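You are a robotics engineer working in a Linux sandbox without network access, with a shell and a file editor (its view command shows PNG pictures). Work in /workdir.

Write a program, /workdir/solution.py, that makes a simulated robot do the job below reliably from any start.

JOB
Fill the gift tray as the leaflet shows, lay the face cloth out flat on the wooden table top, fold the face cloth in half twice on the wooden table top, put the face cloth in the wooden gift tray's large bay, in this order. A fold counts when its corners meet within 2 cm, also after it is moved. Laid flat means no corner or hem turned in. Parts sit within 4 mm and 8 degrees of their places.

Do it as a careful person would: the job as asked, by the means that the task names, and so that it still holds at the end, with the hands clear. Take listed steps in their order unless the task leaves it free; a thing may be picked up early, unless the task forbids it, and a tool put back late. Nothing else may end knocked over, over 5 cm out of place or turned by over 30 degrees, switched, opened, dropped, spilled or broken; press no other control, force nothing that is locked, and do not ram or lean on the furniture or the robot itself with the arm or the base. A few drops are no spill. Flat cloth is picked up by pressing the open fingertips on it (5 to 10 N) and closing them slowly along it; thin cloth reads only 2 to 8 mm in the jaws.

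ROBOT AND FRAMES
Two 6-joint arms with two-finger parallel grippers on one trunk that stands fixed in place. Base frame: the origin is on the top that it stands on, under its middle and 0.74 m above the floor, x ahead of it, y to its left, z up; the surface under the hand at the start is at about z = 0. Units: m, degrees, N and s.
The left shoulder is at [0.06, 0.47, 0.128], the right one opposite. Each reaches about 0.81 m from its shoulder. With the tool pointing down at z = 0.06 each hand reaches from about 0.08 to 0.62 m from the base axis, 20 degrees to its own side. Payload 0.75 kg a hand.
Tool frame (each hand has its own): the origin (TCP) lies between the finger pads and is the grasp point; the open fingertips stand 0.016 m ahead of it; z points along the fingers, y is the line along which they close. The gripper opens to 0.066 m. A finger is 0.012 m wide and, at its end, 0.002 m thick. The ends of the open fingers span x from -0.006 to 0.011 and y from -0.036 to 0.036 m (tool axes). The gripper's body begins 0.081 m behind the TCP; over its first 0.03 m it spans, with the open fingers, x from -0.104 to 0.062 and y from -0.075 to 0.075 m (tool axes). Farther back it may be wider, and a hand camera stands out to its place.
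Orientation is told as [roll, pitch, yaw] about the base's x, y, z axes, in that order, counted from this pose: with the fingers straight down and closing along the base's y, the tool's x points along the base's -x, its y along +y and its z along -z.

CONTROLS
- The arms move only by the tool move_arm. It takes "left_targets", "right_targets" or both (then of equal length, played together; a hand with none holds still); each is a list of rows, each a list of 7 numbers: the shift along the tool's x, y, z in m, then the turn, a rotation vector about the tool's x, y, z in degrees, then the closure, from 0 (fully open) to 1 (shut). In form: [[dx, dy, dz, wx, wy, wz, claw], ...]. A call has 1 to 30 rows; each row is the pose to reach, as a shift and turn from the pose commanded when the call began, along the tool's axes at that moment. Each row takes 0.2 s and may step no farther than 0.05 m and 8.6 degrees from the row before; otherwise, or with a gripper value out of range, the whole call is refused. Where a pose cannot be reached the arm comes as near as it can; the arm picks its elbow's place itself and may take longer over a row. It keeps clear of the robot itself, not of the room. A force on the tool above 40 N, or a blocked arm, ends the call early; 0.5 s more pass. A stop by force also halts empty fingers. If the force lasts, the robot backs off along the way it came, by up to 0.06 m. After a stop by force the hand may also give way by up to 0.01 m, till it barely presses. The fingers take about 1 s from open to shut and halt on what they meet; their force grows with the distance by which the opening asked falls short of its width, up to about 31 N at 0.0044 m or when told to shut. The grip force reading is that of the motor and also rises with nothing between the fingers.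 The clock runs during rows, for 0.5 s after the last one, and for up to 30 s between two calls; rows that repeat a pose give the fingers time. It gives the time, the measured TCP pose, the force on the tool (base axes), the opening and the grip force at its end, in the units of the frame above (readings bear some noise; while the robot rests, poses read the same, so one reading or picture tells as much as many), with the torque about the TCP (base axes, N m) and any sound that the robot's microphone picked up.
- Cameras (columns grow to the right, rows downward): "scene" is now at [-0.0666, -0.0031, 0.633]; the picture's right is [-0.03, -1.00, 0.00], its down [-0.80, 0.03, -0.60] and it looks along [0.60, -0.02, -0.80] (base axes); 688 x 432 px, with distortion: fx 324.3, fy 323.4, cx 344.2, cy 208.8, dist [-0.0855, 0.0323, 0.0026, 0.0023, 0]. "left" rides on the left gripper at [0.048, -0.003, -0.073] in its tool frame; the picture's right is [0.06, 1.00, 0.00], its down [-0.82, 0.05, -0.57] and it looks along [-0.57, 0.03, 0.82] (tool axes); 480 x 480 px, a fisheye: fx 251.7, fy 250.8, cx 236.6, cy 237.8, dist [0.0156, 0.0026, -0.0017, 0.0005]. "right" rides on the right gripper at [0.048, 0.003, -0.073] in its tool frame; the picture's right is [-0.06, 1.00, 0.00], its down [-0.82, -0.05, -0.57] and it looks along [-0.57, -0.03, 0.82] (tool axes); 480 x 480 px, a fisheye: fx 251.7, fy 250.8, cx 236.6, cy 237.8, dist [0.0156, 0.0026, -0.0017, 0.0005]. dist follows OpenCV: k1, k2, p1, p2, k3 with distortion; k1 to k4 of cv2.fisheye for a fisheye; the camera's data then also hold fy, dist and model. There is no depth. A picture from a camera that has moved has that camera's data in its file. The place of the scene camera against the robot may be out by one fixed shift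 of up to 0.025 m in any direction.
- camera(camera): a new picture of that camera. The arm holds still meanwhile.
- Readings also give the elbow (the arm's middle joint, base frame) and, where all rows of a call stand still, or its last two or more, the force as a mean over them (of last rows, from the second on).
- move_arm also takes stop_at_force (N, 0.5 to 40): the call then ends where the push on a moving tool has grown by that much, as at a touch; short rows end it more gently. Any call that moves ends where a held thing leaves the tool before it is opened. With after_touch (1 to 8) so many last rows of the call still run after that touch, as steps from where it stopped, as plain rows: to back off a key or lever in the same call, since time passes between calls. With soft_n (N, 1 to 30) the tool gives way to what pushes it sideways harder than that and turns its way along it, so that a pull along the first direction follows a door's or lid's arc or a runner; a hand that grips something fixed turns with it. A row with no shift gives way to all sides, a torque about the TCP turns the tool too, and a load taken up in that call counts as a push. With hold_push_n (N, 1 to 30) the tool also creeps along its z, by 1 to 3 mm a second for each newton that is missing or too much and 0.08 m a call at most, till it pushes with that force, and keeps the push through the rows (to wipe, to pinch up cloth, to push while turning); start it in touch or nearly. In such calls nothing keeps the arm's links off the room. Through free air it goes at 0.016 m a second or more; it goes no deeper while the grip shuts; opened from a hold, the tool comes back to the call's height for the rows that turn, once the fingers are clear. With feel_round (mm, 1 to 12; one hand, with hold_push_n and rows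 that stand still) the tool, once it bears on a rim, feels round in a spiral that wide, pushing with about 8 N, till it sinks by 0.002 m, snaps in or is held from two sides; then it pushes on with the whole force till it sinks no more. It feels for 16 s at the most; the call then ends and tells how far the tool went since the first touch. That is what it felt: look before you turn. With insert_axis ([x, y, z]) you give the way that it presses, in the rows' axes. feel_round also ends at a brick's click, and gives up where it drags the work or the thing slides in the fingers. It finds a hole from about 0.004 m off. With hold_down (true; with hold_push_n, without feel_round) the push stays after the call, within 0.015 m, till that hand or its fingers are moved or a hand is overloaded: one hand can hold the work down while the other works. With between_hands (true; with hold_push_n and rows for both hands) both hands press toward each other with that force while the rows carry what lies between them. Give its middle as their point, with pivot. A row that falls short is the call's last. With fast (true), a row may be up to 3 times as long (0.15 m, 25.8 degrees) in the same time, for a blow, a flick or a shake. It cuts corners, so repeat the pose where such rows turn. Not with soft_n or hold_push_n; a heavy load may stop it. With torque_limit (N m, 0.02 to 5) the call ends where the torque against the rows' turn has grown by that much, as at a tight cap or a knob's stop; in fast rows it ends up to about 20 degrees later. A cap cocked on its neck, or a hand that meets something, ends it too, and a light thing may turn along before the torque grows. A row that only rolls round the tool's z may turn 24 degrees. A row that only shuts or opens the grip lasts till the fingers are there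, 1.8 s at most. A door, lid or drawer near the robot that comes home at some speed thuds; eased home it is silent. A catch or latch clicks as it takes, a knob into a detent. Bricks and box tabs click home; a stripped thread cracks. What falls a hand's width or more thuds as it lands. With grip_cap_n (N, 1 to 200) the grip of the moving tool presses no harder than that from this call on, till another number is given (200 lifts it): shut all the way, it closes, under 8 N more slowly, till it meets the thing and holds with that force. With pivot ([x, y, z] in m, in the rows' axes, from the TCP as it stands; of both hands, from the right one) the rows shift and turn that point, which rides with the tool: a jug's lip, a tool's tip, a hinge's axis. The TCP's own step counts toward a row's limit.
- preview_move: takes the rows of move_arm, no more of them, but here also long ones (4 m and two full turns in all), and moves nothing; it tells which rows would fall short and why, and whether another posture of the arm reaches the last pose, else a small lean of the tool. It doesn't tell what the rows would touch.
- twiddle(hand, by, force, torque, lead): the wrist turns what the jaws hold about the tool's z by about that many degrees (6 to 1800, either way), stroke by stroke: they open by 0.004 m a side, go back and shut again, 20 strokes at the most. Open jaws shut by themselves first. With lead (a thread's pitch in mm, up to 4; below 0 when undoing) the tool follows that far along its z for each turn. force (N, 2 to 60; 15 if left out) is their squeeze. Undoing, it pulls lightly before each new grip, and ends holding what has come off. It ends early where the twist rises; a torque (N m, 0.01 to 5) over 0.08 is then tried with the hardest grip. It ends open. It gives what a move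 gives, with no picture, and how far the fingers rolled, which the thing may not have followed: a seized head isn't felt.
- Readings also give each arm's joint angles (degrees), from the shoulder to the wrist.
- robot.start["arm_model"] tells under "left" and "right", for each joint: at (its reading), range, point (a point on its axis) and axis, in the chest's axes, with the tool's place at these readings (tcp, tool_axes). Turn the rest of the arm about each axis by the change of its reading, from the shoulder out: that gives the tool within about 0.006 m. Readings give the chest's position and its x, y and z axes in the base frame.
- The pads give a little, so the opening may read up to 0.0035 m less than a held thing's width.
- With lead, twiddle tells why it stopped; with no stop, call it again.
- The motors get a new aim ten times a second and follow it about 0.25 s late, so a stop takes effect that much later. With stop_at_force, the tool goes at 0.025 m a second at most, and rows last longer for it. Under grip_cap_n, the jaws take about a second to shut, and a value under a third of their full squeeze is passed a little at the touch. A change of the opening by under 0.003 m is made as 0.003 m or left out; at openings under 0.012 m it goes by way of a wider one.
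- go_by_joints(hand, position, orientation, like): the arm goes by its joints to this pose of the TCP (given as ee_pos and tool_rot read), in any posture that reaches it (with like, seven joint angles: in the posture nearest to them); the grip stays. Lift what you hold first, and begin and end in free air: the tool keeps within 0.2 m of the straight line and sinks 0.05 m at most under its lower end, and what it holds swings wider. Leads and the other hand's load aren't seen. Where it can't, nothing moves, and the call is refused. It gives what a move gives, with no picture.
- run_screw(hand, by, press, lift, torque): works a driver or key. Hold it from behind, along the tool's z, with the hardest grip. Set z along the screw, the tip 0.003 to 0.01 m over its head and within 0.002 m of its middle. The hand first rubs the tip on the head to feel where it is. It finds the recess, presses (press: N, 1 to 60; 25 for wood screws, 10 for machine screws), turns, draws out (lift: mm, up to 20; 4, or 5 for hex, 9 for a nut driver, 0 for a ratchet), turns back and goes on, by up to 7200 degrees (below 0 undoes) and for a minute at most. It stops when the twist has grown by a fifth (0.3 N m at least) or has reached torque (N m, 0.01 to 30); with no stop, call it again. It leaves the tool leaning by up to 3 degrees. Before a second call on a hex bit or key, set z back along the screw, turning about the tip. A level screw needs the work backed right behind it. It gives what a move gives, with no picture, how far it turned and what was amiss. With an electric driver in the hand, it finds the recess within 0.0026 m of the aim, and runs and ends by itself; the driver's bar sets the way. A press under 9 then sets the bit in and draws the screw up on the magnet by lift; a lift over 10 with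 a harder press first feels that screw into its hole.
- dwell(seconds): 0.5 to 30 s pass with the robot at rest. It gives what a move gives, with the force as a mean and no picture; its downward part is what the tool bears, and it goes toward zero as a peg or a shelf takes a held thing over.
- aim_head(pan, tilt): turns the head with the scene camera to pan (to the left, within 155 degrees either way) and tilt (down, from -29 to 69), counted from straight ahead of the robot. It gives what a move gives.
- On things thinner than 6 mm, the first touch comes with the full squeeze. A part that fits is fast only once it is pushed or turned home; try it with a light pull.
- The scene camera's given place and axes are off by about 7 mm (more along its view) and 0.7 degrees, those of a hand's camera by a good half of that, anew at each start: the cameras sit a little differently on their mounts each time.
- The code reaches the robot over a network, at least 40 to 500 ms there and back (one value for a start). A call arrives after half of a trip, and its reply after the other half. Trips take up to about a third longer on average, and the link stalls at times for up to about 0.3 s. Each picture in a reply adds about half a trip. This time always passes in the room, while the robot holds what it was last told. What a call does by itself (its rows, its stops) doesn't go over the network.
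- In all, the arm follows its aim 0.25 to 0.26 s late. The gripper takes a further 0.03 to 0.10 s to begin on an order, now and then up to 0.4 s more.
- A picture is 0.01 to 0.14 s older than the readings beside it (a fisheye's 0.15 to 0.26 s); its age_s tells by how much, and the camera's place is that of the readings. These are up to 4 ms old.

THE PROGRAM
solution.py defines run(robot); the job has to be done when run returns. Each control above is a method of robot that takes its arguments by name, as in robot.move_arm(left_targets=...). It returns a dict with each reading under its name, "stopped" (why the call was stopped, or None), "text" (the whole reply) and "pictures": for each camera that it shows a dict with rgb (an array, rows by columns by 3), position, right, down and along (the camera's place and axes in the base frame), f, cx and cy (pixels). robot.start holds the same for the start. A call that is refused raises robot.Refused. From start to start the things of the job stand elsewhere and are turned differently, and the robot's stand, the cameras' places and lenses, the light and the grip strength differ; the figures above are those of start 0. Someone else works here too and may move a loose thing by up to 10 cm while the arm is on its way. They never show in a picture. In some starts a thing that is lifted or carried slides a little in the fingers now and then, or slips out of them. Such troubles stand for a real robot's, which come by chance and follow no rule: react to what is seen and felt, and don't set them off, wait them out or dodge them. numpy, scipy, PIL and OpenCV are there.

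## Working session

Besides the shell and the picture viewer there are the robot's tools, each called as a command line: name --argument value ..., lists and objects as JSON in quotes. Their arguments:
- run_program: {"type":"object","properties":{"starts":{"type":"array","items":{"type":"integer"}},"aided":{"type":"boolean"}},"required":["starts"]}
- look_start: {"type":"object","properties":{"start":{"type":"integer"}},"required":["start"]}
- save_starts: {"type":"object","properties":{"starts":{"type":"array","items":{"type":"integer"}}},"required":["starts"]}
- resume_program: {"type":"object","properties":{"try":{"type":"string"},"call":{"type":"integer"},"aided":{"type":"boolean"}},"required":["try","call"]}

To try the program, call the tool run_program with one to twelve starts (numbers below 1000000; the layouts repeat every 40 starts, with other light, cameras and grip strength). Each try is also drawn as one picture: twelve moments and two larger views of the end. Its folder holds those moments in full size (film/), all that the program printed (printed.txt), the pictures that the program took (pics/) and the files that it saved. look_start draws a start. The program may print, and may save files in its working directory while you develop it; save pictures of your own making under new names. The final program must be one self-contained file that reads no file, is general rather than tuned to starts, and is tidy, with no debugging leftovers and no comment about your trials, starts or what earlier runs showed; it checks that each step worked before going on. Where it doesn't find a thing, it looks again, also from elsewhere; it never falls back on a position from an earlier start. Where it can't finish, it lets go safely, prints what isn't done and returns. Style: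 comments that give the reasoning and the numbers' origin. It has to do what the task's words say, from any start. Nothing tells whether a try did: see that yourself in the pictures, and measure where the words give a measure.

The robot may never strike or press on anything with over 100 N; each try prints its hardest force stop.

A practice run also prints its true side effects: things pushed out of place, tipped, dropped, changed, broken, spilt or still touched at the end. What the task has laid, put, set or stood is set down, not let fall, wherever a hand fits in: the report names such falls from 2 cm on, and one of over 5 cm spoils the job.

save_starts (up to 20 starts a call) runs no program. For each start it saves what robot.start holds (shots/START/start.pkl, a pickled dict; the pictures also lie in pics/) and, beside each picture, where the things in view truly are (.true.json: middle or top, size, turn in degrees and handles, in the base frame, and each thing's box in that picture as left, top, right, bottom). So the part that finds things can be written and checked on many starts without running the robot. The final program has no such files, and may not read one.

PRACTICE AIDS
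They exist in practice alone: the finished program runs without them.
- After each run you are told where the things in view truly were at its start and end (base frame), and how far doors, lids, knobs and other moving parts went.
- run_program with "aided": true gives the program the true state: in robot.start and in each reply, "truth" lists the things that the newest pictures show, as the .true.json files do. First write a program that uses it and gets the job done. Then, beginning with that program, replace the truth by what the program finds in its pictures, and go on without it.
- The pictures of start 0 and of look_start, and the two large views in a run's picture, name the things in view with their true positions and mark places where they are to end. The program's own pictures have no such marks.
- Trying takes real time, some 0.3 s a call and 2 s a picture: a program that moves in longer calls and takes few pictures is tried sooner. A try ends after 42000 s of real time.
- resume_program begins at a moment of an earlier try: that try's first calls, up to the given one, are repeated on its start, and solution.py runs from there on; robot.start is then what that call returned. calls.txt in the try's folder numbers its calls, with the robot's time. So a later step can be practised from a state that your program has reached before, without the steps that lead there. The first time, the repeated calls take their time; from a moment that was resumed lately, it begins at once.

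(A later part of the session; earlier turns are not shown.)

```bash
cd /workdir && cat src/f_parts.py
```

```text
from e_cal import *
# ----------------------------------------------------------------------------
# Filling the tray, in the leaflet's order: the dish into the oblong pocket, the
# soap onto the dish, the tin into the round pocket, all with their tops up.
# ----------------------------------------------------------------------------
LEAN = 15           # the hand leans back from the leaflet, which stands right behind the parts
GRIP_DEPTH = 0.012  # fingertips below a part's top: they stay clear of the rim that it goes into
GRIP_FORCE = 14     # some twenty times a part's weight, and gentle on the soap
CARRY_HEIGHT = 0.055    # of a part's foot: just over the tray's walls and the other parts
UPRIGHT = 24        # a part that leans no more, as on the board's edge, is picked as it stands
TURN_HEIGHT = 0.125     # of the TCP: it clears a part that has fallen onto others, or carries one any way up
PAST_MIDDLE = 0.007     # a fallen part is held by its middle; fingertips that stop short would squeeze the tin out
OFF_MIDDLE = 0.018      # so far along a part it may be gripped, where a neighbour leaves no room at its middle
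FREE_SPOTS = vec([0.26, 0.03], [0.26, -0.02], [0.34, 0.08])     # on the bare table, where a part can be turned
WIDE_SEARCH = 14, 10, 6, 4, 2, 2    # pixels within which edges are sought, round by round, after a rough guess
HAND_BODY = Model([Solid(rectangle(-0.104, 0.062, -0.075, 0.075), -0.111, -0.081, BLACK)], 0.01)    # tool frame


def raised(tool):
    return pose(at(tool[:2, 3], TURN_HEIGHT), tool[:3, :3])


def plumb_over(tool):
    """Raised, with the fingers straight down and the jaws turned as they were."""
    return pose(at(tool[:2, 3], TURN_HEIGHT), down(heading(tool[:2, 1]) - 90))


class Part:
    def __init__(self, name, model, size, areas, spot, seat, rim):
        self.name, self.model, self.skin, self.size = name, model, SKINS[model], vec(*size)
        self.width, _, self.height = size
        self.areas = areas                          # of its colour patch, m2
        self.spot, self.seat, self.rim = spot, seat, rim    # its place in the tray; heights of floor and rim there
        self.round = model is TIN
        self.pose = self.last_touched = None        # None while not known
        self.upright = True                         # it can be trusted to be so till it has been in the jaws

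    def ways_to_turn(self):
        """Grips on the part, each with its best way down.  Gives a cost, counted in turns that are left to
        do, the tool's pose, the width in the jaws, and the tool's lean and the part's height at the end."""
        for spin in range(0, 360, 15) if self.round else (0, 180):
            x, y, z, middle = (self.pose @ pose(UP * self.height / 2, turn(UP * spin)))[:3].T
            # Which way may be up, how tall the part stands then, and how many turns that is from upright.
            stands = list(zip((z, y, -y, -z, x, -x), self.size[[2, 1, 1, 2, 0, 0]], (0, 1, 1, 2, 2, 2)))
            jaws = [(way, width) for way, width in ((x, self.width), (z, self.height), (-z, self.height))
                    if abs(way[2]) < 0.72]      # they close at 45 degrees from level at the most
            shifts = [0 * y] + [OFF_MIDDLE * y, -OFF_MIDDLE * y] * (not self.round)
            shifts += [0.013 * UP] * int(not self.round or abs(z[2]) > 0.9)     # a shallow grip, above the tray's wall
            for (closing, width), shift, lean in itertools.product(jaws, shifts, (0, -20, 20, -40, 50)):
                fingers = turn(-lean * closing) @ unit(closing * closing[2] - UP)
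                R = np.column_stack([np.cross(closing, fingers), closing, fingers])
                ends = [(left, heading(-up @ R[:, ::-2]), tall) for up, tall, left in stands if abs(up @ closing) < 0.5]
                # Beyond these leans the hand's body would meet the table.
                left, end_lean, tall = min(end for end in ends if -42 < end[1] < 52)
                yield (left + 1.5 * shift.any() + abs(closing[2]) + 0.003 * (abs(lean) + abs(end_lean)),
                       pose(middle + shift + PAST_MIDDLE * fingers, R) @ pose(-FINGERTIP), width, end_lean, tall)


class Filler:
    def __init__(self, body, tray):
        self.body, self.arm, self.tray = body, body.left, tray
        self.dish, self.soap, self.tin = self.parts = [
            Part('soap dish', DISH, (0.0555, 0.085, 0.032), (0.001, 0.014), OBLONG_POCKET, FLOOR, INSERT_TOP),
            Part('soap', SOAP, (0.043, 0.071, 0.026), (0.0004, 0.008), OBLONG_POCKET, FLOOR + SLATS, FLOOR + 0.032),
            Part('tin', TIN, (0.046, 0.046, 0.034), (0.0003, 0.003), ROUND_POCKET, FLOOR, INSERT_TOP)]
        self.farthest = tray[0, 3] + 0.1    # x of the farthest thing seen: the leaflet stands right behind that
        self.wall = np.inf                  # y of the table's left edge
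        self.grips_tried = []               # on fallen parts
        self.tray_seen = False              # in the last picture of a held part

    # ---- seeing ----

    def others(self, part=None):
        return [(TRAY, self.tray)] + [(p.model, p.pose) for p in self.parts if p is not part and p.pose is not None]

    def move_tray(self, T):
        for part in [p for p in self.parts if self.in_place(p)]:
            part.pose = T @ np.linalg.inv(self.tray) @ part.pose
        self.tray = T

    def track_tray(self, view, carried=()):
        """Brings the tray's pose up to date, as this very camera sees it."""
        extra = list(carried) + view.fingers
        rest = self.others()[1:] + extra
        T, share, count = fit_pose(view, TRAY, self.tray, rest, 0.003, 0.4, 1, (6, 4, 2, 2))
        log('   tray %.2f %d' % (share, count), mmdeg(offset(T, self.tray)))  #dbg
        if share < 0.4 or count < 40:
            self.seek_tray(view, extra) or self.seek_tray(self.body.look())
            return False
        self.move_tray(T)
        return True

    def seek_tray(self, view, extra=()):
        """Finds the tray where it was or, if someone has moved it, anywhere in the picture."""
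        def on_table(T, rest):
            return fit_pose(view, TRAY, levelled(T), rest, (0.005, 0.005, 0.0005), 0.1, 1, (6, 4, 2, 2))

        T, share, _ = on_table(self.tray, self.others()[1:] + list(extra))
        log('   seek tray %.2f' % share, mmdeg(offset(T, self.tray)))  #dbg
        if share < 0.4:
            T = find_tray(view, extra)
            if T is None:
                return False
            T = on_table(T, list(extra))[0]
            log('NOTE tray moved', mmdeg(offset(T, self.tray)))  #dbg
        self.move_tray(T)
        return True

    def place_of(self, part, near):
        """The part's pose in its place, turned as little as may be from the pose `near`."""
        base = self.tray @ pose(at(part.spot, part.seat))
        if part is self.soap and self.in_place(self.dish):      # half way to the dish, lest both plays add up
            seen = np.linalg.inv(self.tray) @ self.dish.pose
            base = self.tray @ flat_pose((seen[:2, 3] + part.spot) / 2, part.seat, yaw_of(seen))
        spin = yaw_of(np.linalg.inv(base) @ near)
        return base @ pose(np.zeros(3), turn(UP * (spin if part.round else 180 * round(spin / 180))))

    def in_place(self, part):
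        """Seated, with a margin to the 4 mm and 8 degrees that are allowed."""
        if part.pose is None:
            return False
        d = offset(part.pose, self.place_of(part, part.pose))
        return np.linalg.norm(d[:2]) < 0.0032 and abs(d[2]) < 0.0025 and np.linalg.norm(d[3:]) < 5

    def find(self, view, part):
        T, share = search(view, part.model, part.areas, [0] if part.round else range(0, 180, 15),
                          self.others(part) + view.fingers, z=0.006, tilt=6, rise=0.008, where=self.is_near)
        log('find', part.name, '%.2f' % share, None if T is None else mm(T[:3, 3]))  #dbg
        if share < 0.45 or not -0.015 < T[2, 3] < 0.065:
            return None
        self.farthest = max(self.farthest, T[0, 3])
        return T

    def is_near(self, xy):
        """Whether that is on the table before the arm; what seems to lie beyond is a picture on the leaflet."""
        return xy[0] > 0.13 and xy[1] < self.wall and np.linalg.norm(xy - self.arm.shoulder[:2]) < 0.58

    def survey(self):
        """Looks with the head for the tray and for the upright parts that are not yet in it.  Gives that view."""
        park(self.body, self.arm)
        view = self.body.look()
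        self.seek_tray(view)
        for table in blobs(view, view.mask(is_wood), 0, 0.3, 9)[:1]:
            self.wall = table[np.abs(table[:, 0] - self.tray[0, 3]) < 0.15, 1].max()
        log('wall %.3f' % self.wall)  #dbg
        for part in [p for p in self.parts if not self.in_place(p)]:
            part.pose = None
            part.pose = self.find(view, part)
        return view

    def look_round(self, xy):
        """The hand's views of a spot from three sides."""
        views = []
        for yaw in heading(xy - self.arm.shoulder[:2]) + vec(-110, 0, 110):
            # The hand's body stands out by up to 0.13 m: that keeps it off the trunk and the wall.
            station = np.clip(xy - 0.06 * toward(yaw), (0.19, -1), (self.farthest, self.wall - 0.14))
            if self.arm.reaches(pose(at(station, TURN_HEIGHT), down(yaw))):
                self.travel(pose(at(station, TURN_HEIGHT), down(yaw)), TURN_HEIGHT, opening=FULL_OPENING)
                views.append(self.body.look(self.arm))
        return views

    def locate(self, part):
        """Finds a lost part in any attitude.  The hand looks round each patch of its colours that a picture
        has shown, beginning near where it was touched last; without one, round that spot and the tray."""
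        head = self.survey()
        spots = [] if part.pose is None else [part.pose[:2, 3]]
        last = self.tray[:2, 3] if part.last_touched is None else part.last_touched
        if spots and part.upright and np.linalg.norm(spots[0] - last) > 0.025:
            return      # someone has merely moved it
        part.pose, views, tried = None, [head], []
        for anywhere in [last] + [self.tray[:2, 3] + (0.1, y) for y in (0, -0.18, 0.18)]:
            spots += [xy for view in views for xy in part.skin.patches(view, self.others() + view.fingers)]
            spots = [xy for xy in spots if self.is_near(xy) and all(np.linalg.norm(xy - old) > 0.025 for old in tried)]
            log('locate', part.name, mm(last), [mm(xy) for xy in spots])  #dbg
            tried.append(min(spots, key=lambda xy: np.linalg.norm(xy - last), default=anywhere))
            views = [head] + self.look_round(tried[-1])
            scenes = [self.others() + view.fingers for view in views]
            T, agreement = part.skin.locate(views, scenes, tried[-1])
            note_located(self, part, views, T, agreement)  #dbg
            # It must rest on something, if only on the 8 mm board.
            if agreement > 0.35 and len(views) > 2 and self.room(apply(T, part.model.points), part) < 0.016:
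                part.pose = self.refined(part, T, views[1:]) if tilt_of(T) < 2 * UPRIGHT else T
                part.upright = tilt_of(part.pose) < UPRIGHT
                return
        raise Trouble('the %s was not found' % part.name)

    def refined(self, part, T, views):
        """A nearly level part's pose by its edges, if they fit near the rough pose T."""
        def best(fits):
            return max(fits, key=lambda result: result[1] * (result[2] > 40))

        def fits_of(model):     # one for each view
            return [best(fit_pose(view, model, start, self.others() + view.fingers, 0.006, 10, 6, WIDE_SEARCH)
                         for start in (T, flat_pose(T[:2, 3], T[2, 3], yaw_of(T)))) for view in views]

        upright = fits_of(part.model)
        if part is self.dish:   # it shows its slats from below too; there its two feet make a tenth more edges fit
            overturned = fits_of(DISH_OVERTURNED)
            log('  feet %.2f' % np.mean([a[1] - b[1] for a, b in zip(overturned, upright)]))  #dbg
            if np.mean([a[1] - b[1] for a, b in zip(overturned, upright)]) > 0.03:
                return best(overturned)[0] @ pose(UP * part.height, turn([180, 0, 0]))
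        fitted, share, _ = best(upright)
        log('REFINED', part.name, '%.2f' % share, mmdeg(offset(fitted, T)), 'tilt %.0f' % tilt_of(fitted))  #dbg
        return fitted if share > 0.65 else T

    def follow(self, view, part, guess, reach):
        """Fits the part near where it should be.  None if it isn't there."""
        rest = self.others(part) + view.fingers
        spin = 0.01 if part.round else 4
        best = fit_pose(view, part.model, guess, rest, 0.004, 4, spin)
        if best[1] < 0.6:
            spins = [0] if part.round else [0, -12, 12]
            start = match(view, part.model, [guess @ pose(np.zeros(3), turn(UP * a)) for a in spins], rest, reach)[0]
            best = max(best, fit_pose(view, part.model, start, rest, 0.008, 8, 2 * spin, WIDE_SEARCH),
                       key=lambda result: result[1])
        log('   see', part.name, '%.2f %d' % best[1:], mmdeg(offset(best[0], guess)), 'tilt %.1f' % tilt_of(best[0])); keep(view, [(part.model, best[0])] + rest, part.name, (0, 1))  #dbg
        return best[0] if best[1] > 0.45 and best[2] > 20 else None

    # ---- picking ----

    def room(self, points, part):
        """Least gap between the points and the table or any known thing but the part."""
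        gaps = [s.gaps(apply(np.linalg.inv(T), points)) for model, T in self.others(part) for s in model.solids]
        return np.min(gaps + [points[:, 2]])

    def clearance(self, tool, opening, part):
        """The hand's room, also toward the wall and the leaflet."""
        points = apply(tool, np.vstack([finger_model(opening, -0.025, 0.016).points, HAND_BODY.points]))
        x, y, _ = points.max(0)
        return min(self.room(points, part), self.wall - y, max(self.farthest, tool[0, 3]) + 0.09 - x)

    def choose_grip(self, part, opening):
        """The tool's pose in the part's frame: across its width, where the fingers have room."""
        outward = heading(part.pose[:3, 3] - self.arm.shoulder)
        grips = []
        spins, shifts = (range(0, 360, 15), [0]) if part.round else ((90, 270), (0, OFF_MIDDLE, -OFF_MIDDLE))
        for spin, shift, lean in itertools.product(spins, shifts, (LEAN, 25, 5)):
            grip = tips_at((0, shift), part.height - GRIP_DEPTH, down(spin, lean, spin))
            tool = part.pose @ grip
            if all(self.arm.reaches(pose(UP * z) @ tool) for z in (0, 0.08)):
                awkward = (abs(wrap(heading(-tool[:2, 0]) - outward / 2)) + 4 * abs(lean - LEAN) + 100 * (shift != 0)
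                           + 0.2 * np.linalg.norm(offset(tool, self.arm.aim)[3:]))
                grips.append((min(self.clearance(tool, opening, part), 0.006) - 0.00004 * awkward, grip))
        if not grips:
            raise Trouble('the %s is out of reach' % part.name)
        return max(grips, key=lambda g: g[0])[1]

    def travel(self, T, height, **options):
        """Up to `height` (of the TCP), across, and down to T."""
        here = self.arm.aim
        return self.body.go(self.arm, pose(UP * max(0, height - here[2, 3])) @ here,
                            pose(UP * max(0, height - T[2, 3])) @ T, T, **options)

    def pick(self, part):
        """Takes the part.  Gives its pose in the tool frame, or None if it wasn't there to be taken."""
        body, arm = self.body, self.arm
        opening = min(part.width + 0.012, FULL_OPENING)
        # Look from 6 cm above, then with the fingertips just over its top, till it lies between them.
        rise = 0.065
        for _ in range(6):
            if rise > 0.05:
                grip = self.choose_grip(part, opening)
                self.travel(pose(UP * rise) @ part.pose @ grip, 0.10, opening=opening)
            else:
                body.go(arm, pose(rise * part.pose[:3, 2]) @ part.pose @ grip)
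                body.settle([arm])
            view = body.look(arm)
            before, part.pose = part.pose, self.follow(view, part, part.pose, 30)
            if part.pose is None:
                part.pose, rise = self.find(view, part), 0.065
                if part.pose is None:
                    return None
                continue
            d = offset(part.pose @ grip, before @ grip)
            if rise < 0.05 and np.linalg.norm(d[:3]) < 0.003 and np.linalg.norm(d[3:]) < 5:
                break
            if np.linalg.norm(d[:3]) < 0.02:
                grip, rise = self.choose_grip(part, opening) if rise > 0.05 else grip, GRIP_DEPTH + 0.012
        else:
            return None
        return self.grasp(part, part.pose @ grip, part.width)

    def grasp(self, part, tool, width):
        """Comes down round the part and shuts the jaws.  Gives its pose in the tool frame, or None."""
        body, arm = self.body, self.arm
        for force in (8, 10):       # the joints' friction can pass for a touch, but hardly twice
            stopped = body.go(arm, tool, step=0.005, stop_at_force=force)
            if not stopped or np.linalg.norm(offset(arm.pose, tool)[:3]) < 0.004:
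                body.grip([arm], 0, grip_cap_n=GRIP_FORCE)
                break
        if not self.holds(width):
            self.let_go(width)
            return None
        held, part.pose, part.upright = np.linalg.inv(arm.pose) @ part.pose, None, False
        held[1, 3] -= apply(held, part.skin.middle)[1]      # the jaws have centred it
        return held

    def holds(self, width):
        return -0.007 < self.arm.width - width < 0.003      # the pads give, and they may miss the dish's feet

    def let_go(self, width):
        self.body.grip([self.arm], max(width + 0.011, self.arm.width))
        self.body.go(self.arm, pose(UP * 0.05) @ self.arm.pose, step=0.012)

    # ---- placing ----

    def see_held(self, part, held):
        """The held part and the tray in one picture, so that the camera's own errors drop out."""
        if not self.holds(part.width):
            return None
        view = self.body.look(self.arm)
        T = self.follow(view, part, view.tool @ held, 40)
        if T is not None:
            held = np.linalg.inv(view.tool) @ T
        self.tray_seen = self.track_tray(view, [(part.model, view.tool @ held)])
        return held

    def lower(self, seat):
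        """Down to the touch.  The joints' friction scatters the hand by more than the clearance,
        so a part that the rim holds up is stirred about under a light push till it slips in."""
        body, arm = self.body, self.arm
        body.go(arm, seat, step=0.0025, stop_at_force=5, touching=True)
        for angle in (0, 90):
            if arm.pose[2, 3] > seat[2, 3] + 0.0045:
                aside = 0.0035 * at(toward(yaw_of(self.tray) + 90 + angle), 0)
                body.go(arm, *[pose(k * aside + 0.001 * UP) @ seat for k in (1, -1, 0)], step=0.002, touching=True)

    def put(self, part, held):
        """Sets the held part into its place and lets go.  Gives its pose then, or None if it got lost."""
        body, arm = self.body, self.arm
        # It is turned so that the hand ends up facing ahead, as near as the part's symmetry allows.
        ahead = pose(np.zeros(3), down(0, LEAN)) @ held
        # Going down, the leaning hand strays ahead, onto a pocket's far rim; the soap settles back once let go.
        bias = vec(0.0005 if part is self.soap else -0.0005, 0, 0)

        def tool_at(z):
            return pose(bias + UP * (z - part.seat)) @ self.place_of(part, ahead) @ np.linalg.inv(held)

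        z = over = CARRY_HEIGHT + 0.01 * (part is not self.dish)
        hover = part.rim + 0.003
        self.travel(tool_at(over), tool_at(over)[2, 3], step=0.025)
        for _ in range(16):
            held = self.see_held(part, held)
            if held is None:
                return None
            d = offset(arm.pose @ held, self.place_of(part, arm.pose @ held))
            log('put', part.name, mmdeg(d), mm(bias))  #dbg
            if z < hover:
                highest = apply(arm.pose @ held, part.model.solids[0].low)[:, 2].max() - self.tray[2, 3]
                if np.linalg.norm(d[:2]) < 0.005 and highest < part.rim - 0.002:
                    break
                # Caught on the rim, it tips toward the side where there is room.
                tipped = at((arm.pose @ held)[:2, 2] - self.tray[:2, 2], 0)
                bias = np.clip(bias + np.clip(tipped / 0.04, -1, 1) * 0.001, -0.003, 0.003)
            aligned = np.linalg.norm((d[:3] - bias)[:2]) < 0.0015 and np.linalg.norm(d[3:]) < 2
            if z == hover and self.tray_seen and aligned:
                z = part.seat - 0.002       # aimed a little low, to make sure of the touch
                self.lower(tool_at(z))
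            else:
                z = hover if self.tray_seen else over
                body.go(arm, tool_at(z), step=0.012)
                body.settle([arm], 0.001, 5)
        else:
            body.go(arm, pose(-UP * 0.06) @ arm.aim, step=0.004, stop_at_force=5, touching=True)
        part.pose = arm.pose @ held
        self.let_go(part.width)
        view = body.look(arm)
        self.track_tray(view)
        return self.follow(view, part, part.pose, 30)

    # ---- setting a fallen part upright ----

    def plan_turn(self, part):
        """The tool's pose and the jaws' width for the grip, and its pose for setting the part down on
        a free spot, that bring it nearest to upright."""
        def cost(tool, width):      # a millimetre too little room weighs as much as another turn
            if not all(map(self.arm.reaches, (tool, raised(tool), plumb_over(tool)))):
                return np.inf
            room = min(self.clearance(tool, min(width + play, FULL_OPENING), part) for play in (0.016, 0.004))
            return 1000 * max(0.003 - room, 0) + 40 * max(0.012 - room, 0) + 0.001 * abs(self.arm.joints(tool)[5])

        def free_radius(xy):        # a leaning hand needs 0.17 m
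            points = np.vstack([apply(T, model.points) for model, T in self.others(part)])
            return min(0.17, np.linalg.norm(points[:, :2] - xy, axis=1).min())

        def failures(tool):         # if a part still lies where a like grip was tried, that grip has failed
            return sum(np.linalg.norm(offset(tool, old) / np.repeat((0.01, 25), 3)) < 1 for old in self.grips_tried)

        _, tool, width, lean, tall = min(part.ways_to_turn(),
                                         key=lambda way: way[0] + cost(*way[1:3]) + failures(way[1]))
        if np.isinf(cost(tool, width)):
            raise Trouble('the %s is out of reach' % part.name)
        self.grips_tried.append(tool)
        # Leaning along the arm would straighten the wrist, so the part's width is laid along the arm.
        xy = max(FREE_SPOTS, key=free_radius)
        yaws = heading(xy - self.arm.shoulder[:2]) + vec(90, -90, 90 * (width == part.width))
        middle = apply(np.linalg.inv(tool) @ part.pose, UP * part.height / 2)
        ends = [pose(at(xy, tall / 2), down(yaw, lean, yaw)) @ pose(-middle) for yaw in yaws]
        log('plan turn', part.name, 'cost %.2f+%.2f' % (_, cost(tool, width)), 'tilt %.0f' % tilt_of(part.pose), 'tool tilt %.0f' % (180 - tilt_of(tool)), 'w', width, 'end lean %.0f' % lean, xy)  #dbg
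        return tool, width, min(ends, key=lambda end: cost(end, width))

    def turn_up(self, part):
        """Takes a part that leans or has fallen over, turns it by up to a right angle and sets it down."""
        body, arm = self.body, self.arm

        def go_over(T, rise, **options):      # on the way between two leans the fingers point down
            way = raised(arm.aim), plumb_over(arm.aim), plumb_over(T), raised(T), pose(UP * rise) @ T
            if body.go(arm, *way, step=0.025, **options):
                raise Trouble('the %s could not be turned' % part.name)
            body.settle([arm], 0.0015, 4)

        tool, width, end = self.plan_turn(part)
        top = apply(part.pose, part.model.points)[:, 2].max()
        go_over(tool, top + 0.02 - tips_of(tool)[2], opening=width + 0.016)
        if self.grasp(part, tool, width) is not None:
            note_part(self, part, 'grasped')  #dbg
            go_over(end, 0.012)
            for force in (6, 7):
                if tips_of(arm.pose)[2] > tips_of(end)[2] + 0.003:
                    body.go(arm, pose(-UP * 0.002) @ end, step=0.003, stop_at_force=force, touching=True)
            note_part(self, part, 'down')  #dbg
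            self.let_go(width + 0.005)
        part.pose = None
        go_over(plumb_over(arm.aim), 0)

    # ---- the whole ----

    def inspect(self):
        """A look from the hand into the tray, to see whether its parts are still in place."""
        x, y = self.tray[:2, 3]
        self.travel(pose((x - 0.02, y, 0.19), down(0)), 0.19)
        view = self.body.look(self.arm)
        if not any(self.track_tray(view) for _ in range(2)):
            raise Trouble('the gift tray was not found')
        for part in (self.tin, self.soap, self.dish):
            hidden = part is self.dish and self.in_place(self.soap)
            if self.in_place(part) and not hidden:
                seen = self.follow(view, part, part.pose, 10)
                log('INSPECT', part.name, None if seen is None else mmdeg(offset(seen, self.place_of(part, seen))))  #dbg
                # From up here it is seen to some 2 mm and 3 degrees only.
                if seen is None or np.linalg.norm(offset(seen, part.pose) / np.repeat((0.004, 7), 3)) > 1:
                    part.pose = seen

    def handle(self, part):
        """Brings a part whose pose is known one step on: upright, or else into its place."""
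        placed = None
        try:
            if tilt_of(part.pose) > UPRIGHT:
                self.turn_up(part)
            else:
                held = self.pick(part)
                placed = None if held is None else self.put(part, held)
                log('RESULT', part.name, None if placed is None else mmdeg(offset(placed, self.place_of(part, placed))))  #dbg
        finally:
            part.pose, part.last_touched = placed, tips_of(self.arm.pose)[:2]

    def advance(self):
        """Takes the next step that the first missing part needs.  True once none is missing."""
        for part in [p for p in self.parts if not self.in_place(p)][:1]:
            if part.pose is None:
                self.locate(part)
            if not self.in_place(part):     # it may have fallen right into its place
                self.handle(part)
            if all(map(self.in_place, self.parts)):
                self.inspect()
        return all(map(self.in_place, self.parts))

    def fill(self):
        if not self.body.persist(self.advance, 16):     # without any trouble it takes three steps
            raise Trouble('not in its place: the ' + ', the '.join(p.name for p in self.parts if not self.in_place(p)))
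```

```bash
cd /workdir && cat src/h_cloth.py && cat src/i_run.py
```

```text
from g_outline import *
# ----------------------------------------------------------------------------
# The cloth: spread, folded toward the robot, folded from right to left, laid in the bay.
# ----------------------------------------------------------------------------
LOOSE, FLAT, HALVED, QUARTERED, STOWED, FINISHED = range(6)
WORK_Y = -0.06              # middle line of the spread cloth: both hands reach all that they must from there
STAGE = vec(0.26, 0.04)     # where a corner is dragged to, within reach of both hands
PINCH_PUSH, PINCH_FORCE = 7, 14     # the full squeeze would leave lasting tucks; under 12 N the jaws stall
HEM_FORCE, HEM_OPENING = 10, 0.04
CORNER_OPENING = 0.048       # a narrower span of this stiff cloth doesn't buckle
HOVER = 0.07                # the fingertips' height for a look from the hand
# Round the second fold the outer layer's way is longer by pi times the layers' spacing, some 22 mm.
# Shifting the first fold's upper layer by half of that shares it out between the two ends.
STAGGER = 0.008
HEM_ALONG = 0.016           # a hem is gripped this far from its corners
RELEASE = 0.035             # the stack is let go this far beyond the bay's middle: the outer finger just has room
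ASIDE = 0.022               # it is gripped this far from its middle toward its open side, which would sag most
# Hanging free, the stack's layers fan out and curl, and they tuck under when it lands.  So it is towed, its
# tail always borne by the table or the tray.  How far the fingertips are short of the spot of release, and their
# height, which clears the soap by 0.03 m:
TOW = (0.24, 0.085), (0.15, 0.09), (0.09, 0.072), (0.04, 0.045), (0.008, 0.026), (0, 0.018)
# The way gone, and the share of its quarter turn that the hand has made by then.  The stack thus pivots about its
# open corner and meets the tray's wall squarely; a slanting drag would leave its lowest layer behind.
TURNING = (0, 0.07, 0.13, 0.2), (0, 0.5, 0.87, 1.1)     # it trails the hand by a tenth


def holds_cloth(arm):
    return 0.002 < arm.width < 0.025        # one pinched layer reads 4 to 6 mm, two read 8 to 13


def can_take(arm, corner):
    return all(arm.reaches(tips_at(corner.inside(0.035), z, down(heading(corner.inward)))) for z in (0, 0.10))


class Folder:
    def __init__(self, body, filler):
        self.body, self.filler = body, filler
        self.left, self.right = body.arms
        self.sides = {self.left: 1, self.right: -1}
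        self.stage, self.sweeps = LOOSE, 0
        self.outline = None     # as the head saw it last

    # ---- seeing ----

    def overview(self, layers=1):
        park(self.body, *self.body.arms)
        self.outline = Outline(self.body.look(), 0, layers * LAYER)
        note_cloth('over', self.outline.view, self.outline)  #dbg
        return self.outline

    def close_up(self, arm, around, layers=1):
        """The outline as the hand itself sees it, so that its own errors drop out of its moves."""
        outline = Outline(self.body.look(arm), 0, layers * LAYER, around, 0.12)
        note_cloth(arm.side, outline.view, outline)  #dbg
        # Head and hand agree to some 15 mm; beyond that someone has moved the cloth.
        if not holds_cloth(arm): log('  agree %.1f' % (1000 * outline.distance_from(self.outline)))  #dbg
        if not holds_cloth(arm) and outline.distance_from(self.outline) > 0.022:
            raise Trouble('the face cloth is not where it was')
        return outline

    def corner_from(self, arm, xy):
        corner = self.close_up(arm, xy).corner_near(xy)
        log('corner', arm.side, mm(corner.xy), 'from guess', mm(corner.xy - xy), '%.0f %.1f' % (corner.angle, 1000 * corner.rough))  #dbg
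        return corner

    # ---- gripping ----

    def hover(self, spots, opening):
        """Brings the fingertips over their spots, {arm: (xy, tool axes)}."""
        self.body.move({arm: [(tips_at(xy, z, R), opening) for z in (0.10, HOVER)] for arm, (xy, R) in spots.items()})

    def press(self, spots, height, push):
        """Presses the fingertips on their spots, where the cloth is that high.  Gives where they came down."""
        def lower(*heights, **options):
            self.body.move({arm: [(tips_at(xy, z, R), None) for z in heights] for arm, (xy, R) in spots.items()},
                           **options)

        lower(0.05, height + 0.014)
        self.body.settle(list(spots), 0.002, 4)
        lower(height - 0.002, step=0.006, touching=True)
        self.body.grip(spots, None, 5, hold_push_n=push)
        for arm, (xy, _) in spots.items(): log('landed', arm.side, mm(tips_of(arm.pose) - at(xy, 0)), STATE['reply'][arm.side + '_force'])  #dbg
        return {arm: tips_of(arm.pose)[:2] for arm in spots}

    def pinch(self, arms, force=PINCH_FORCE, thickest=0.011):
        """Shuts the pressed fingers slowly and lifts what they have got off the table.  Gives how thick it was."""
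        stopped = self.body.grip(arms, 0, 5, hold_push_n=PINCH_PUSH, grip_cap_n=force)
        # The buckling cloth can pass for a slip, or stall the jaws.
        if stopped or any(arm.width > thickest for arm in arms):
            log('NOTE regrip', stopped, mm([arm.width for arm in arms]))  #dbg
            self.body.grip(arms, 0, 2, hold_push_n=PINCH_PUSH, grip_cap_n=force + 4)
        for arm in arms: log('pinched', arm.side, 'w %.4f' % arm.width, mm(tips_of(arm.pose)), STATE['reply'][arm.side + '_finger_force'])  #dbg
        thickness = max(arm.width for arm in arms)
        self.body.lift(arms, 0.012)
        return thickness

    def carry(self, paths, step=0.025, touching=False):
        """Moves the hands that hold the cloth through their poses, {arm: [pose, ...]}."""
        goals = {arm: [(T, None) for T in path] for arm, path in paths.items()}
        if not all(map(holds_cloth, paths)) or self.body.move(goals, step, touching=touching):
            raise Trouble('the face cloth was not held')

    def take_hem(self, ends, across, lean):
        """Both hands pinch the hem between two corners, {arm: xy}; the cloth lies toward `across` of it.

        The outer finger comes down just beside the hem.  The inner one doesn't slip on the cloth, so
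        the jaws gather what lies up to its spot.  Gives the corners as the hands saw them.
        """
        def spots():
            along = unit(ends[self.left] - ends[self.right])
            inward = left_of(along) * np.sign(left_of(along) @ across)
            return {arm: (ends[arm] - side * HEM_ALONG * along + 0.014 * inward,
                          down(heading(-side * along), lean, heading(-side * along)))
                    for arm, side in self.sides.items()}

        self.hover(spots(), HEM_OPENING)
        ends = {arm: self.corner_from(arm, xy).xy for arm, xy in ends.items()}
        self.press(spots(), LAYER, PINCH_PUSH)
        self.pinch(list(ends), force=HEM_FORCE)
        return ends

    # ---- spreading ----

    def set_down(self, ends, opening, shift=(0, 0)):
        """Lays what is pinched on the table, {arm: xy}, and undoes the pinch in touch, which irons
        its crease out.  The hands may shift meanwhile, so that a hem's inner finger stays at rest."""
        poses = {arm: tips_at(xy, 0.003, arm.aim[:3, :3]) for arm, xy in ends.items()}
        self.carry({arm: [T] for arm, T in poses.items()}, 0.008, touching=True)
        self.body.move({arm: [(pose(at(shift, 0)) @ T, opening)] for arm, T in poses.items()}, rows=6, touching=True)
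        self.body.lift(ends, 0.04)

    def drag(self, corner):
        """Draws the cloth by a corner to where both hands reach it.  The pinch goes across the
        diagonal, since that also throws small flaps open."""
        arm, yaw = self.right, heading(corner.inward)
        self.hover({arm: (corner.inside(0.038), down(yaw))}, CORNER_OPENING)
        corner = self.corner_from(arm, corner.xy)
        start = self.press({arm: (corner.inside(0.038), down(yaw))}, LAYER, PINCH_PUSH)[arm]
        self.pinch([arm])
        self.carry({arm: [tips_at(xy, z, down(yaw)) for xy, z in ((start, 0.03), (STAGE, 0.03), (STAGE, 0.016))]})
        self.set_down({arm: STAGE}, CORNER_OPENING)

    def spread(self, first, second):
        """Lifts the cloth by the hem between two corners till it hangs, and lays it down toward the robot."""
        apart = 12      # the hands lean apart, or their bodies would touch on a slack hem
        half = SIDE / 2 - HEM_ALONG - 0.006     # a little slack, lest they pull it out of each other's grip
        self.take_hem({self.left: first.xy, self.right: second.xy}, first.inward + second.inward, apart)

        def both(*way):     # x, z and lean of the fingertips; the lean lets the arms reach high enough
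            return {arm: [tips_at((x, WORK_Y + side * half), z,
                                  down(-90 * side, lean, -45 * side) if lean else down(-90 * side, apart, -90 * side))
                          for x, z, lean in way] for arm, side in self.sides.items()}

        self.carry(both((0.27, 0.06, 0), (0.40, 0.315, 40), (0.49, 0.315, 45)))
        self.carry(both((0.48, 0.275, 45), (0.40, 0.24, 40)))
        self.carry(both((0.255, 0.07, 20), (0.185, 0.016, 0)))
        self.set_down({arm: (0.175, WORK_Y + side * half) for arm, side in self.sides.items()},
                      HEM_OPENING, (-HEM_OPENING / 2, 0))

    def flatten(self):
        """One step toward a flat cloth.  True if it lies flat already."""
        outline = self.overview()
        edges = sorted(outline.free_edges(), key=lambda e: -unit(e[1].xy - e[0].xy) @ (0, -1))
        log('flatten', len(outline.corners), len(edges), '%.4f' % outline.area, mm([np.linalg.norm(a.xy - b.xy) for a, b in edges]))  #dbg
        lengths = [np.linalg.norm(a.xy - b.xy) for a, b in edges]
        if len(edges) == 4 and min(lengths) > 0.93 * max(lengths):     # a tucked corner shortens an edge by more
            return True
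        edges = [(a, b) for a, b in edges if (b.xy - a.xy)[1] < -0.1
                 and can_take(self.left, a) and can_take(self.right, b)]
        corners = [c for c in outline.corners if can_take(self.right, c) and c.inward @ (STAGE - c.xy) < 0.08]
        if edges:
            self.spread(*edges[0])
        elif corners:
            self.drag(min(corners, key=lambda c: c.inward @ (STAGE - c.xy)))
        return False

    def bring(self, corners, goal, ahead, layers):
        """Slides the cloth under the pressed fingertips, till its middle is at the goal and it faces ahead."""
        middle, skew = corners.mean(0), heading(corners[0] + corners[3] - corners[1] - corners[2]) - 90
        arm = self.right if self.right.reaches(tips_at(middle, 0.10, down(0))) else self.left
        self.hover({arm: (middle, down(skew))}, FULL_OPENING)
        self.press({arm: (middle, down(skew))}, layers * LAYER, 4)
        self.body.go(arm, tips_at(goal, tips_of(arm.aim)[2], down(heading(ahead))), step=0.015, touching=True)
        self.body.lift([arm], 0.05)

    # ---- folding ----

    def swing(self, starts, ends, stations):
        """Carries the held edge over an arc; stations are (share of the way, the fingertips' height)."""
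        self.carry({arm: [tips_at(starts[arm] + u * (ends[arm] - starts[arm]), z, arm.aim[:3, :3]) for u, z in stations]
                    for arm in starts})

    def unroll(self, arms, onward, opening, stroke):
        """Opens the jaws on a finished fold.  The inner finger keeps its place, lest it drag the layers;
        then it rises a little and strokes onward, which tips the gathered hem the right way."""
        self.body.move({arm: [(pose(at(onward * (opening - arm.width) / 2, 0)) @ arm.aim, opening)] for arm in arms},
                       rows=6, touching=True)
        way = (0, 0.012), (stroke, 0.014), (stroke, 0.06)
        self.body.move({arm: [(pose(at(onward * d, z)) @ arm.aim, None) for d, z in way] for arm in arms}, 0.012)

    def fold_first(self, corners):
        """Both hands bring the far edge onto the near one."""
        back = unit(corners[0] - corners[3])
        far = self.take_hem({self.left: corners[3], self.right: corners[2]}, back, 0)
        near = {arm: xy + (SIDE - 0.016) * back for arm, xy in far.items()}     # the pinch draws the cloth along

        def ends():     # the gathered hem unrolls to some 30 mm, and the stagger skews it a little
            along = unit(near[self.left] - near[self.right])
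            return {arm: near[arm] + (STAGGER - side * (HEM_ALONG + 0.002)) * along
                    - (0.029 - 0.0015 * side) * left_of(along) for arm, side in self.sides.items()}

        starts = {arm: tips_of(arm.aim)[:2] for arm in far}
        self.swing(starts, ends(), ((0.05, 0.03), (0.25, 0.08), (0.5, 0.095), (0.7, 0.08)))
        for arm in far:
            with contextlib.suppress(Trouble):      # if the corner is hidden now, the estimate has to do
                near[arm] = self.corner_from(arm, near[arm]).xy
        self.swing(starts, ends(), ((1, 0.028), (1, 0.012)))
        self.body.settle(self.body.arms, 0.0015, 3)
        for arm in near: log('fold1 w %.4f' % arm.width, 'end err', mm(tips_of(arm.pose) - at(ends()[arm], 0.012)))  #dbg
        self.unroll(self.body.arms, back, 0.046, 0)

    def fold_second(self, corners):
        """The right hand brings the middle of the right end, both layers, onto the left end."""
        arm, middle = self.right, 0.072
        inset = CORNER_OPENING / 2 + 0.0005     # the outer finger comes down on the very rim, which keeps that down
        along = unit(corners[0] - corners[1])
        ahead = -left_of(along)

        def end_seen(guess, outward):
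            """The point of an end that lies `middle` ahead of the open edge."""
            outline = self.close_up(arm, guess - 0.02 * ahead, 2)
            inner = guess - 0.04 * outward - 0.04 * ahead
            inner += (middle - outline.extent(inner + 0.015 * outward, -ahead, 0.016)) * ahead
            log('  end', mm(inner + outline.extent(inner, outward, 0.015) * outward - guess))  #dbg
            return inner + outline.extent(inner, outward, 0.015) * outward

        R = down(heading(ahead))
        self.hover({arm: (corners[1] + middle * ahead + inset * along, R)}, CORNER_OPENING)
        right_end = end_seen(corners[1] + middle * ahead, -along)
        left_end = right_end + corners[0] - corners[1] - 0.018 * along      # the pinch draws the cloth along
        landed = self.press({arm: (right_end + inset * along, R)}, 2 * LAYER, PINCH_PUSH)[arm]
        # From the end to the inner finger, and 13 mm by which the layers creep on when they are let go.
        held = landed - right_end + (arm.width / 2 + 0.013) * along
        held -= 2 * (held @ along) * along      # mirrored by the fold
        # If the rim has ridden up all the same, a ridge slips out of the jaws as they rise, and they hold less.
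        held += np.interp(self.pinch([arm]) - arm.width, (0.0015, 0.003), (0, 0.007)) * along
        if arm.width < 0.0055:
            raise Trouble('the pinch has missed a layer')
        # Half way over, and a little toward the robot, the hand's camera has the left end in full view.
        self.swing({arm: landed}, {arm: left_end + held - 0.02 * ahead}, ((0.05, 0.03), (0.25, 0.08), (0.55, 0.09)))
        with contextlib.suppress(Trouble):
            left_end = end_seen(left_end, along)
        self.swing({arm: landed}, {arm: left_end + held}, ((0.75, 0.072), (1, 0.038), (1, 0.02)))
        self.body.settle([arm], 0.0015, 3)
        log('fold2 held', mm(held), 'end err', mm(tips_of(arm.pose) - at(left_end + held, 0.02)))  #dbg
        self.unroll([arm], along, FULL_OPENING, 0.025)

    def needs_sweep(self, outline, corners):
        return self.sweeps < 3 and outline.is_rolled(corners)       # what three sweeps don't shift is a shadow

    def sweep(self, corners, floor=0.0):
        """Strokes a rolled-back hem to the left, just above the flat layers.  It stands in a bow, so
        the fingers pass on both sides of its middle."""
        along = unit(corners[0] - corners[1])
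        ahead = -left_of(along)
        way = [tips_at(corners[0] + 0.068 * ahead - short * along, floor + z, down(heading(-along)))
               for short, z in ((0.11, 0.09), (0.11, 0.033), (0.005, 0.033), (0.005, 0.09))]
        self.body.go(self.left, *way[:2], opening=0.04, step=0.03)
        self.body.settle([self.left], 0.002, 3)
        self.body.go(self.left, *way[2:], step=0.012, touching=True)
        self.sweeps += 1

    # ---- into the tray ----

    def bay(self):
        """The middle of the large bay, and the way along the tray that leads to the left."""
        tray = self.filler.tray
        return apply(tray, at(LARGE_BAY, 0))[:2], tray[:2, 0] * np.sign(tray[1, 0])

    def stow(self, corners):
        """The left hand pinches the far edge, where the layers hang together, and tows the stack into the bay."""
        arm = self.left

        def rolled(facing):     # so the outer finger is on the table when the inner one is on the stack
            return down(facing - 90, 14, facing + 180)

        def towing(xy, z):
            share = np.interp(np.linalg.norm(xy - start), *TURNING)
            return tips_at(xy, z, rolled(heading(ahead) + share * (heading(onward) - heading(ahead))))

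        self.filler.seek_tray(self.outline.view)
        ahead = unit(corners[2] + corners[3] - corners[0] - corners[1])
        middle = corners.mean(0) + ASIDE * left_of(ahead)
        self.hover({arm: (middle + 0.05 * ahead, down(heading(ahead) - 90))}, FULL_OPENING)
        start = middle + (self.close_up(arm, middle + 0.075 * ahead, 4).extent(middle, ahead, 0.04) - 0.026) * ahead
        self.press({arm: (start, rolled(heading(ahead)))}, 0.009, PINCH_PUSH)
        self.pinch([arm], thickest=0.023)
        self.filler.seek_tray(self.body.look())     # someone may have moved it meanwhile
        bay, onward = self.bay()
        end = bay + RELEASE * onward + (ASIDE - 0.007) * left_of(onward)    # the pinch splays its open side
        # It sets off at 60 degrees; a sharper turn would push its open corner backward.
        way = [(start + gone * toward(heading(ahead) + 60), z) for gone, z in ((0.02, 0.035), (0.07, 0.06))]
        way += [(end - short * onward, z) for short, z in TOW]
        self.carry({arm: [towing(*station) for station in way]}, 0.016, touching=True)
        log('  bay', mm(bay), 'tips', mm(tips_of(arm.pose)), 'w %.4f' % arm.width)  #dbg
        self.body.go(arm, towing(end + 0.008 * onward, 0.02), opening=FULL_OPENING, rows=6, touching=True)
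        self.body.go(arm, pose(UP * 0.06) @ arm.aim, step=0.012)

    def in_bay(self, points, margin):
        """Which of the points lie within the large bay, widened by the margin."""
        local = apply(np.linalg.inv(levelled(self.filler.tray)), np.insert(points, 2, 0, -1))[..., :2]
        return (np.abs(local - LARGE_BAY) < vec(*BAY_SIZE) / 2 + margin).all(-1)

    def tidy(self):
        """One step toward a cloth that lies smooth and wholly inside the bay.  True if it does already."""
        arm = self.left     # it looks from a little ahead of the bay's middle, so that its fingers hide nothing
        bay, onward = self.bay()
        self.filler.travel(pose(at(bay + (0.008, 0), 0.22), down(0)), 0.12, opening=FULL_OPENING)
        outline = Outline(self.body.look(arm), FLOOR + 3 * LAYER, FLOOR + 4 * LAYER)
        self.filler.track_tray(outline.view)
        note_cloth('bay', outline.view, outline); rel('stowed'); checkpoint('stowed', self.body, self)  #dbg
        corners = outline.rectangle(SIDE / 2, SIDE / 2, 0.035)
        if corners is None:
            raise Trouble('the face cloth has come unfolded in the tray')
        as_folded = np.roll(corners, -1, 0)     # the tow has turned the stack by a quarter
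        if self.needs_sweep(outline, as_folded):
            log('NOTE sweep in bay')  #dbg
            self.sweep(as_folded, FLOOR)
        elif not self.in_bay(outline.points, 0.004).all():
            log('NOTE bring in bay')  #dbg
            self.bring(corners, bay, -left_of(onward), 5)
        else:
            return True
        return False

    # ---- the whole ----

    def advance(self):
        """Looks at the cloth and takes the next step that it needs.  True once it needs none."""
        # Each step, with the cloth's size and layers before it and where its middle should be.
        steps = {FLAT: (self.fold_first, (SIDE, SIDE), 1, (0.295, WORK_Y)),
                 HALVED: (self.fold_second, (SIDE / 2, SIDE), 2, (0.23, WORK_Y)),
                 QUARTERED: (self.stow, (SIDE / 2, SIDE / 2), 4, (0.235, 0.0))}
        if self.stage not in steps:
            self.stage += self.flatten() if self.stage == LOOSE else self.tidy()
            return self.stage == FINISHED
        step, size, layers, place = steps[self.stage]
        outline = self.overview(layers)
        corners = outline.rectangle(*size, 0.025)
        rel('step%d' % (self.stage - 1)); checkpoint('step%d' % (self.stage - 1), self.body, self, corners)  #dbg
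        if self.stage == QUARTERED and self.in_bay(outline.middle, 0):
            self.stage = STOWED
        elif corners is None:       # a fold that was cut short at its very end has still done its work
            folded = self.stage < QUARTERED and outline.rectangle(*steps[self.stage + 1][1], 0.015) is not None
            self.stage = self.stage + 1 if folded else LOOSE
        elif self.stage == QUARTERED and self.needs_sweep(outline, corners):
            log('NOTE sweep')  #dbg
            self.sweep(corners)
        elif np.linalg.norm(corners.mean(0) - place) > 0.03 or abs(heading(corners[0] - corners[1]) - 90) > 10:
            log('NOTE bring', mm(corners.mean(0) - place))  #dbg
            self.bring(corners, place, toward(0), layers)
        else:
            step(corners)
            self.stage += 1
        return False

    def fold_and_stow(self):
        if not self.body.persist(self.advance, 24):     # without any trouble it takes seven steps
            raise Trouble('the face cloth is not ' + ('laid out flat', 'folded', 'folded twice', 'in the bay',
                                                     'lying neatly in the bay')[self.stage])
from h_cloth import *
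# ----------------------------------------------------------------------------
# The job
# ----------------------------------------------------------------------------
def run(robot):
    body = Body(robot)
    to_do = ['fill the gift tray', 'spread the face cloth, fold it twice and put it in the large bay']
    try:
        filler = Filler(body, calibrate(body))
        checkpoint('cal', body, filler.tray)  #dbg
        filler.survey()
        filler.fill()
        checkpoint('filled', body, filler)  #dbg
        to_do = to_do[1:]
        Folder(body, filler).fold_and_stow()
        to_do = ['put a part back that has left its place in the gift tray']
        filler.inspect()
        filler.fill()       # moves nothing if that look has found all in place
        print('The gift tray is filled, with the folded face cloth in its large bay.')
    except body.setbacks as trouble:
        print('Not done: %s.  Reason: %s.' % ('; '.join(to_do), trouble))
        log('GAVE UP', trouble)  #dbg
    try:
        body.set_free()
        park(body, *body.arms)
    except body.setbacks as trouble:
        print('The hands could not be taken clear: %s.' % trouble)
    body.look(); rel('end'); final_parts()  #dbg
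```

```bash
cd /workdir && python3 tmp/w7.py 110; python3 tmp/w5.py 110; python3 tmp/w7.py 107; cat tmp/w7.py; grep -n -m8 -B6 -A6 TROUBLE runs/110_start115/printed.txt | head -80
```

```text
   w0    c0    c1  mPre mOpen  mEnd dragO dragP dragL dragS  z0p  c0pre c0open z1 wPress
  8.5   2.0  15.0 -72.0 -70.0 -65.0  -5.0 -14.0  -1.0   0.0  14.0 -81.0 -76.0  21.0  46.2 110_start63
  9.1  -3.0   6.0 -76.0 -73.0 -71.0  -5.0 -13.0   0.0   0.0   3.0 -87.0 -76.0  22.0  47.3 110_start70
  9.1   2.0  12.0 -69.0 -67.0 -62.0  -6.0 -14.0  -2.0   0.0   3.0 -84.0 -74.0  16.0  47.3 110_start54
  9.9  -2.0   9.0 -73.0 -73.0 -68.0  -4.0 -14.0  -1.0   0.0   3.0 -90.0 -85.0  22.0  48.0 110_start61
 10.4  -4.0   8.0 -75.0 -73.0 -68.0  -7.0 -13.0   0.0   0.0   5.0 -86.0 -81.0  17.0  46.8 110_start67
 10.6   0.0   7.0 -74.0 -72.0 -67.0  -6.0 -14.0   0.0   0.0   3.0 -90.0 -84.0  15.0  48.0 110_start57
 10.7  -6.0   2.0 -76.0 -76.0 -70.0  -3.0 -13.0   0.0   0.0   3.0 -90.0 -86.0  22.0  47.7 110_start64
 10.7   0.0  12.0 -71.0 -68.0 -64.0  -7.0 -15.0  -1.0   0.0   3.0 -89.0 -76.0  17.0  47.8 110_start66
 11.0  -3.0   8.0 -73.0 -73.0 -69.0  -6.0 -14.0  -1.0   0.0   3.0 -92.0 -78.0  17.0  48.2 110_start58
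 11.8   9.0  19.0 -66.0 -64.0 -58.0  -7.0 -13.0  -2.0   0.0   3.0 -86.0 -79.0  18.0  46.4 110_start48
 14.8  16.0  26.0 -64.0 -60.0 -54.0  -4.0 -14.0  -5.0  -4.0   3.0 -85.0 -79.0  20.0  45.8 110_start42
  w0   w1   w2  held comp raw0 raw1-c2 c1-c0 stR stL z0
  8.5   8.3   8.3 -62.2   0.0   2.0   7.0  13.0  11.0   8.0  21.0 110_start63 0.8 1.6 8.0 1
  9.1   8.6   8.6 -61.9   0.3  -3.3  -2.4   9.0  12.0   8.0  21.0 110_start70 0.4 0.7 5.7 1
  9.1   8.9   8.7 -63.2   0.3   1.4   2.8  10.3  13.2   9.0  21.0 110_start54 0.5 2.2 6.9 1
  9.9   9.9   9.6 -63.8   3.2  -5.1  -1.1  11.0  11.0   7.0  21.0 110_start61 1.2 2.4 6.4 1
 10.4   8.5   8.4 -62.4   4.9  -8.9  -2.9  12.0   9.0   6.0  21.0 110_start67 2.3 3.4 5.7 1
 10.6   9.1   9.1 -64.1   5.6  -5.6  -5.6   7.0  13.0   7.0  23.0 110_start57 1.0 2.6 5.8 1
 10.7   9.9   9.9 -63.1   5.9  -5.9  -1.9  12.1  12.0   8.0  21.0 110_start66 -0.2 1.7 6.9 1
 10.7  10.0  10.0 -63.3   5.9 -11.9  -6.9   8.0  10.9   3.0  22.0 110_start64 0.2 2.0 5.8 1
 11.0   9.6   9.2 -64.6   7.0 -10.0  -7.0  11.0  12.0   8.0  21.0 110_start58 -1.2 3.0 6.1 1
 11.8   8.3   8.3 -57.0   7.0   2.0   5.1  10.0  13.1   7.0  20.0 110_start48 2.2 3.5 7.5 1
 14.8   7.8   7.8 -54.8   7.0   9.0  11.0  10.0   8.0   8.0  20.0 110_start42 1.5 1.5 6.3 1
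   w0    c0    c1  mPre mOpen  mEnd dragO dragP dragL dragS  z0p  c0pre c0open z1 wPress
  7.2  -3.0   9.0 -74.0 -72.0 -67.0  -4.0 -15.0  -2.0   0.0   4.0 -85.0 -77.0  17.0  48.0 107_start45
  7.5 -67.0   9.0 -73.0 -69.0 -68.0  -7.0 -15.0  -3.0   0.0   3.0 -86.0 -73.0  15.0  48.6 107_start153
  7.8  -5.0   6.0 -76.0 -73.0 -69.0  -8.0 -15.0  -1.0   0.0   3.0 -89.0 -78.0  19.0  48.2 107_start68
  7.8   0.0  10.0 -73.0 -69.0 -65.0  -9.0 -13.0  -2.0   0.0   3.0 -88.0 -77.0  24.0  45.7 107_start75
  8.2  -2.0  10.0 -74.0 -69.0 -66.0  -9.0 -14.0  -2.0  -1.0   4.0 -82.0 -71.0  16.0  48.8 107_start49
  8.5   2.0   9.0 -73.0 -72.0 -67.0  -7.0 -14.0  -2.0   0.0   4.0 -86.0 -80.0  22.0  48.5 107_start43
  8.6   0.0   8.0 -73.0 -71.0 -67.0  -4.0 -14.0   0.0   0.0   3.0 -84.0 -74.0  19.0  47.2 107_start74
  8.8  -3.0   8.0 -73.0 -70.0 -66.0  -4.0 -14.0  -2.0   0.0   3.0 -90.0 -80.0  21.0  48.6 107_start46
  9.2  -2.0  10.0 -73.0 -70.0 -66.0  -6.0 -15.0  -2.0   0.0   3.0 -87.0 -77.0  18.0  46.8 107_start120
  9.8  -4.0   9.0 -73.0 -72.0 -66.0  -3.0 -16.0   0.0   0.0   3.0 -89.0 -78.0  19.0  47.9 107_start29
 10.9   4.0  16.0 -72.0 -70.0 -66.0  -2.0 -15.0  -4.0   0.0   3.0 -81.0 -72.0  20.0  46.2 107_start44
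 11.2   4.0  17.0 -69.0 -68.0 -65.0  -7.0 -14.0  -1.0   0.0   3.0 -84.0 -80.0  19.0  47.4 107_start128
import sys,re,glob,numpy as np,ast,pickle,os
sys.path.insert(0,'/workdir/tmp')
from cr import *
rows=[]
for run in sys.argv[1:]:
  for d in sorted(glob.glob('/workdir/runs/%s*/'%run)):
    if not os.path.exists(d+'rec.pkl'): continue
    L=open(d+'/log.txt').read().split('\n')
    if not [l for l in L if 'REL step2' in l]: continue
    if os.path.exists(d+'tr.pkl'): T=pickle.load(open(d+'tr.pkl','rb'))
    else:
        T=[(r[0],([t for t in r[2].get('truth',[]) if t['name']=='face cloth'] or [None])[0],{k:v for k,v in r[2].items() if k not in('pictures','truth','text')}) for r in recs(d)]; pickle.dump(T,open(d+'tr.pkl','wb'))
    a=int([l for l in L if 'REL step1' in l][-1].split()[0]); b=int([l for l in L if 'REL step2' in l][0].split()[0]); 
    if b<a: continue
    n=int([l for l in L if 'fold2 held' in l][0].split()[0]); p=[l for l in L if ' pinched ' in l and a<int(l.split()[0])<b][0]; w0=float(p.split(' w ')[1].split()[0])*1000; p=int(p.split()[0])
    l=int([l for l in L if ' landed ' in l and a<int(l.split()[0])<b][0].split()[0])
    C=lambda k:np.array(T[k][1]['own_corners'])*1000; m=lambda k:T[k][1]['centre'][1]*1000-C(k)[3,1]
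    rows.append((w0,(C(b)[0]-C(b)[3])[1],(C(b)[1]-C(b)[3])[1],m(n),m(n+1),m(b),(C(n+1)-C(n))[3,1],(C(p)-C(l))[3,1],(C(p+1)-C(p))[3,1],(C(n)-C(p+1))[3,1],C(p)[0,2],(C(n)[0]-C(n)[3])[1],(C(n+1)[0]-C(n+1)[3])[1],C(l)[1,2],T[l][2]['right_grip_width']*1000,d.split('/')[-2]))
print('   w0    c0    c1  mPre mOpen  mEnd dragO dragP dragL dragS  z0p  c0pre c0open z1 wPress')
for r in sorted(rows): print(' '.join('%5.1f'%x for x in r[:-1]),r[-1])
```

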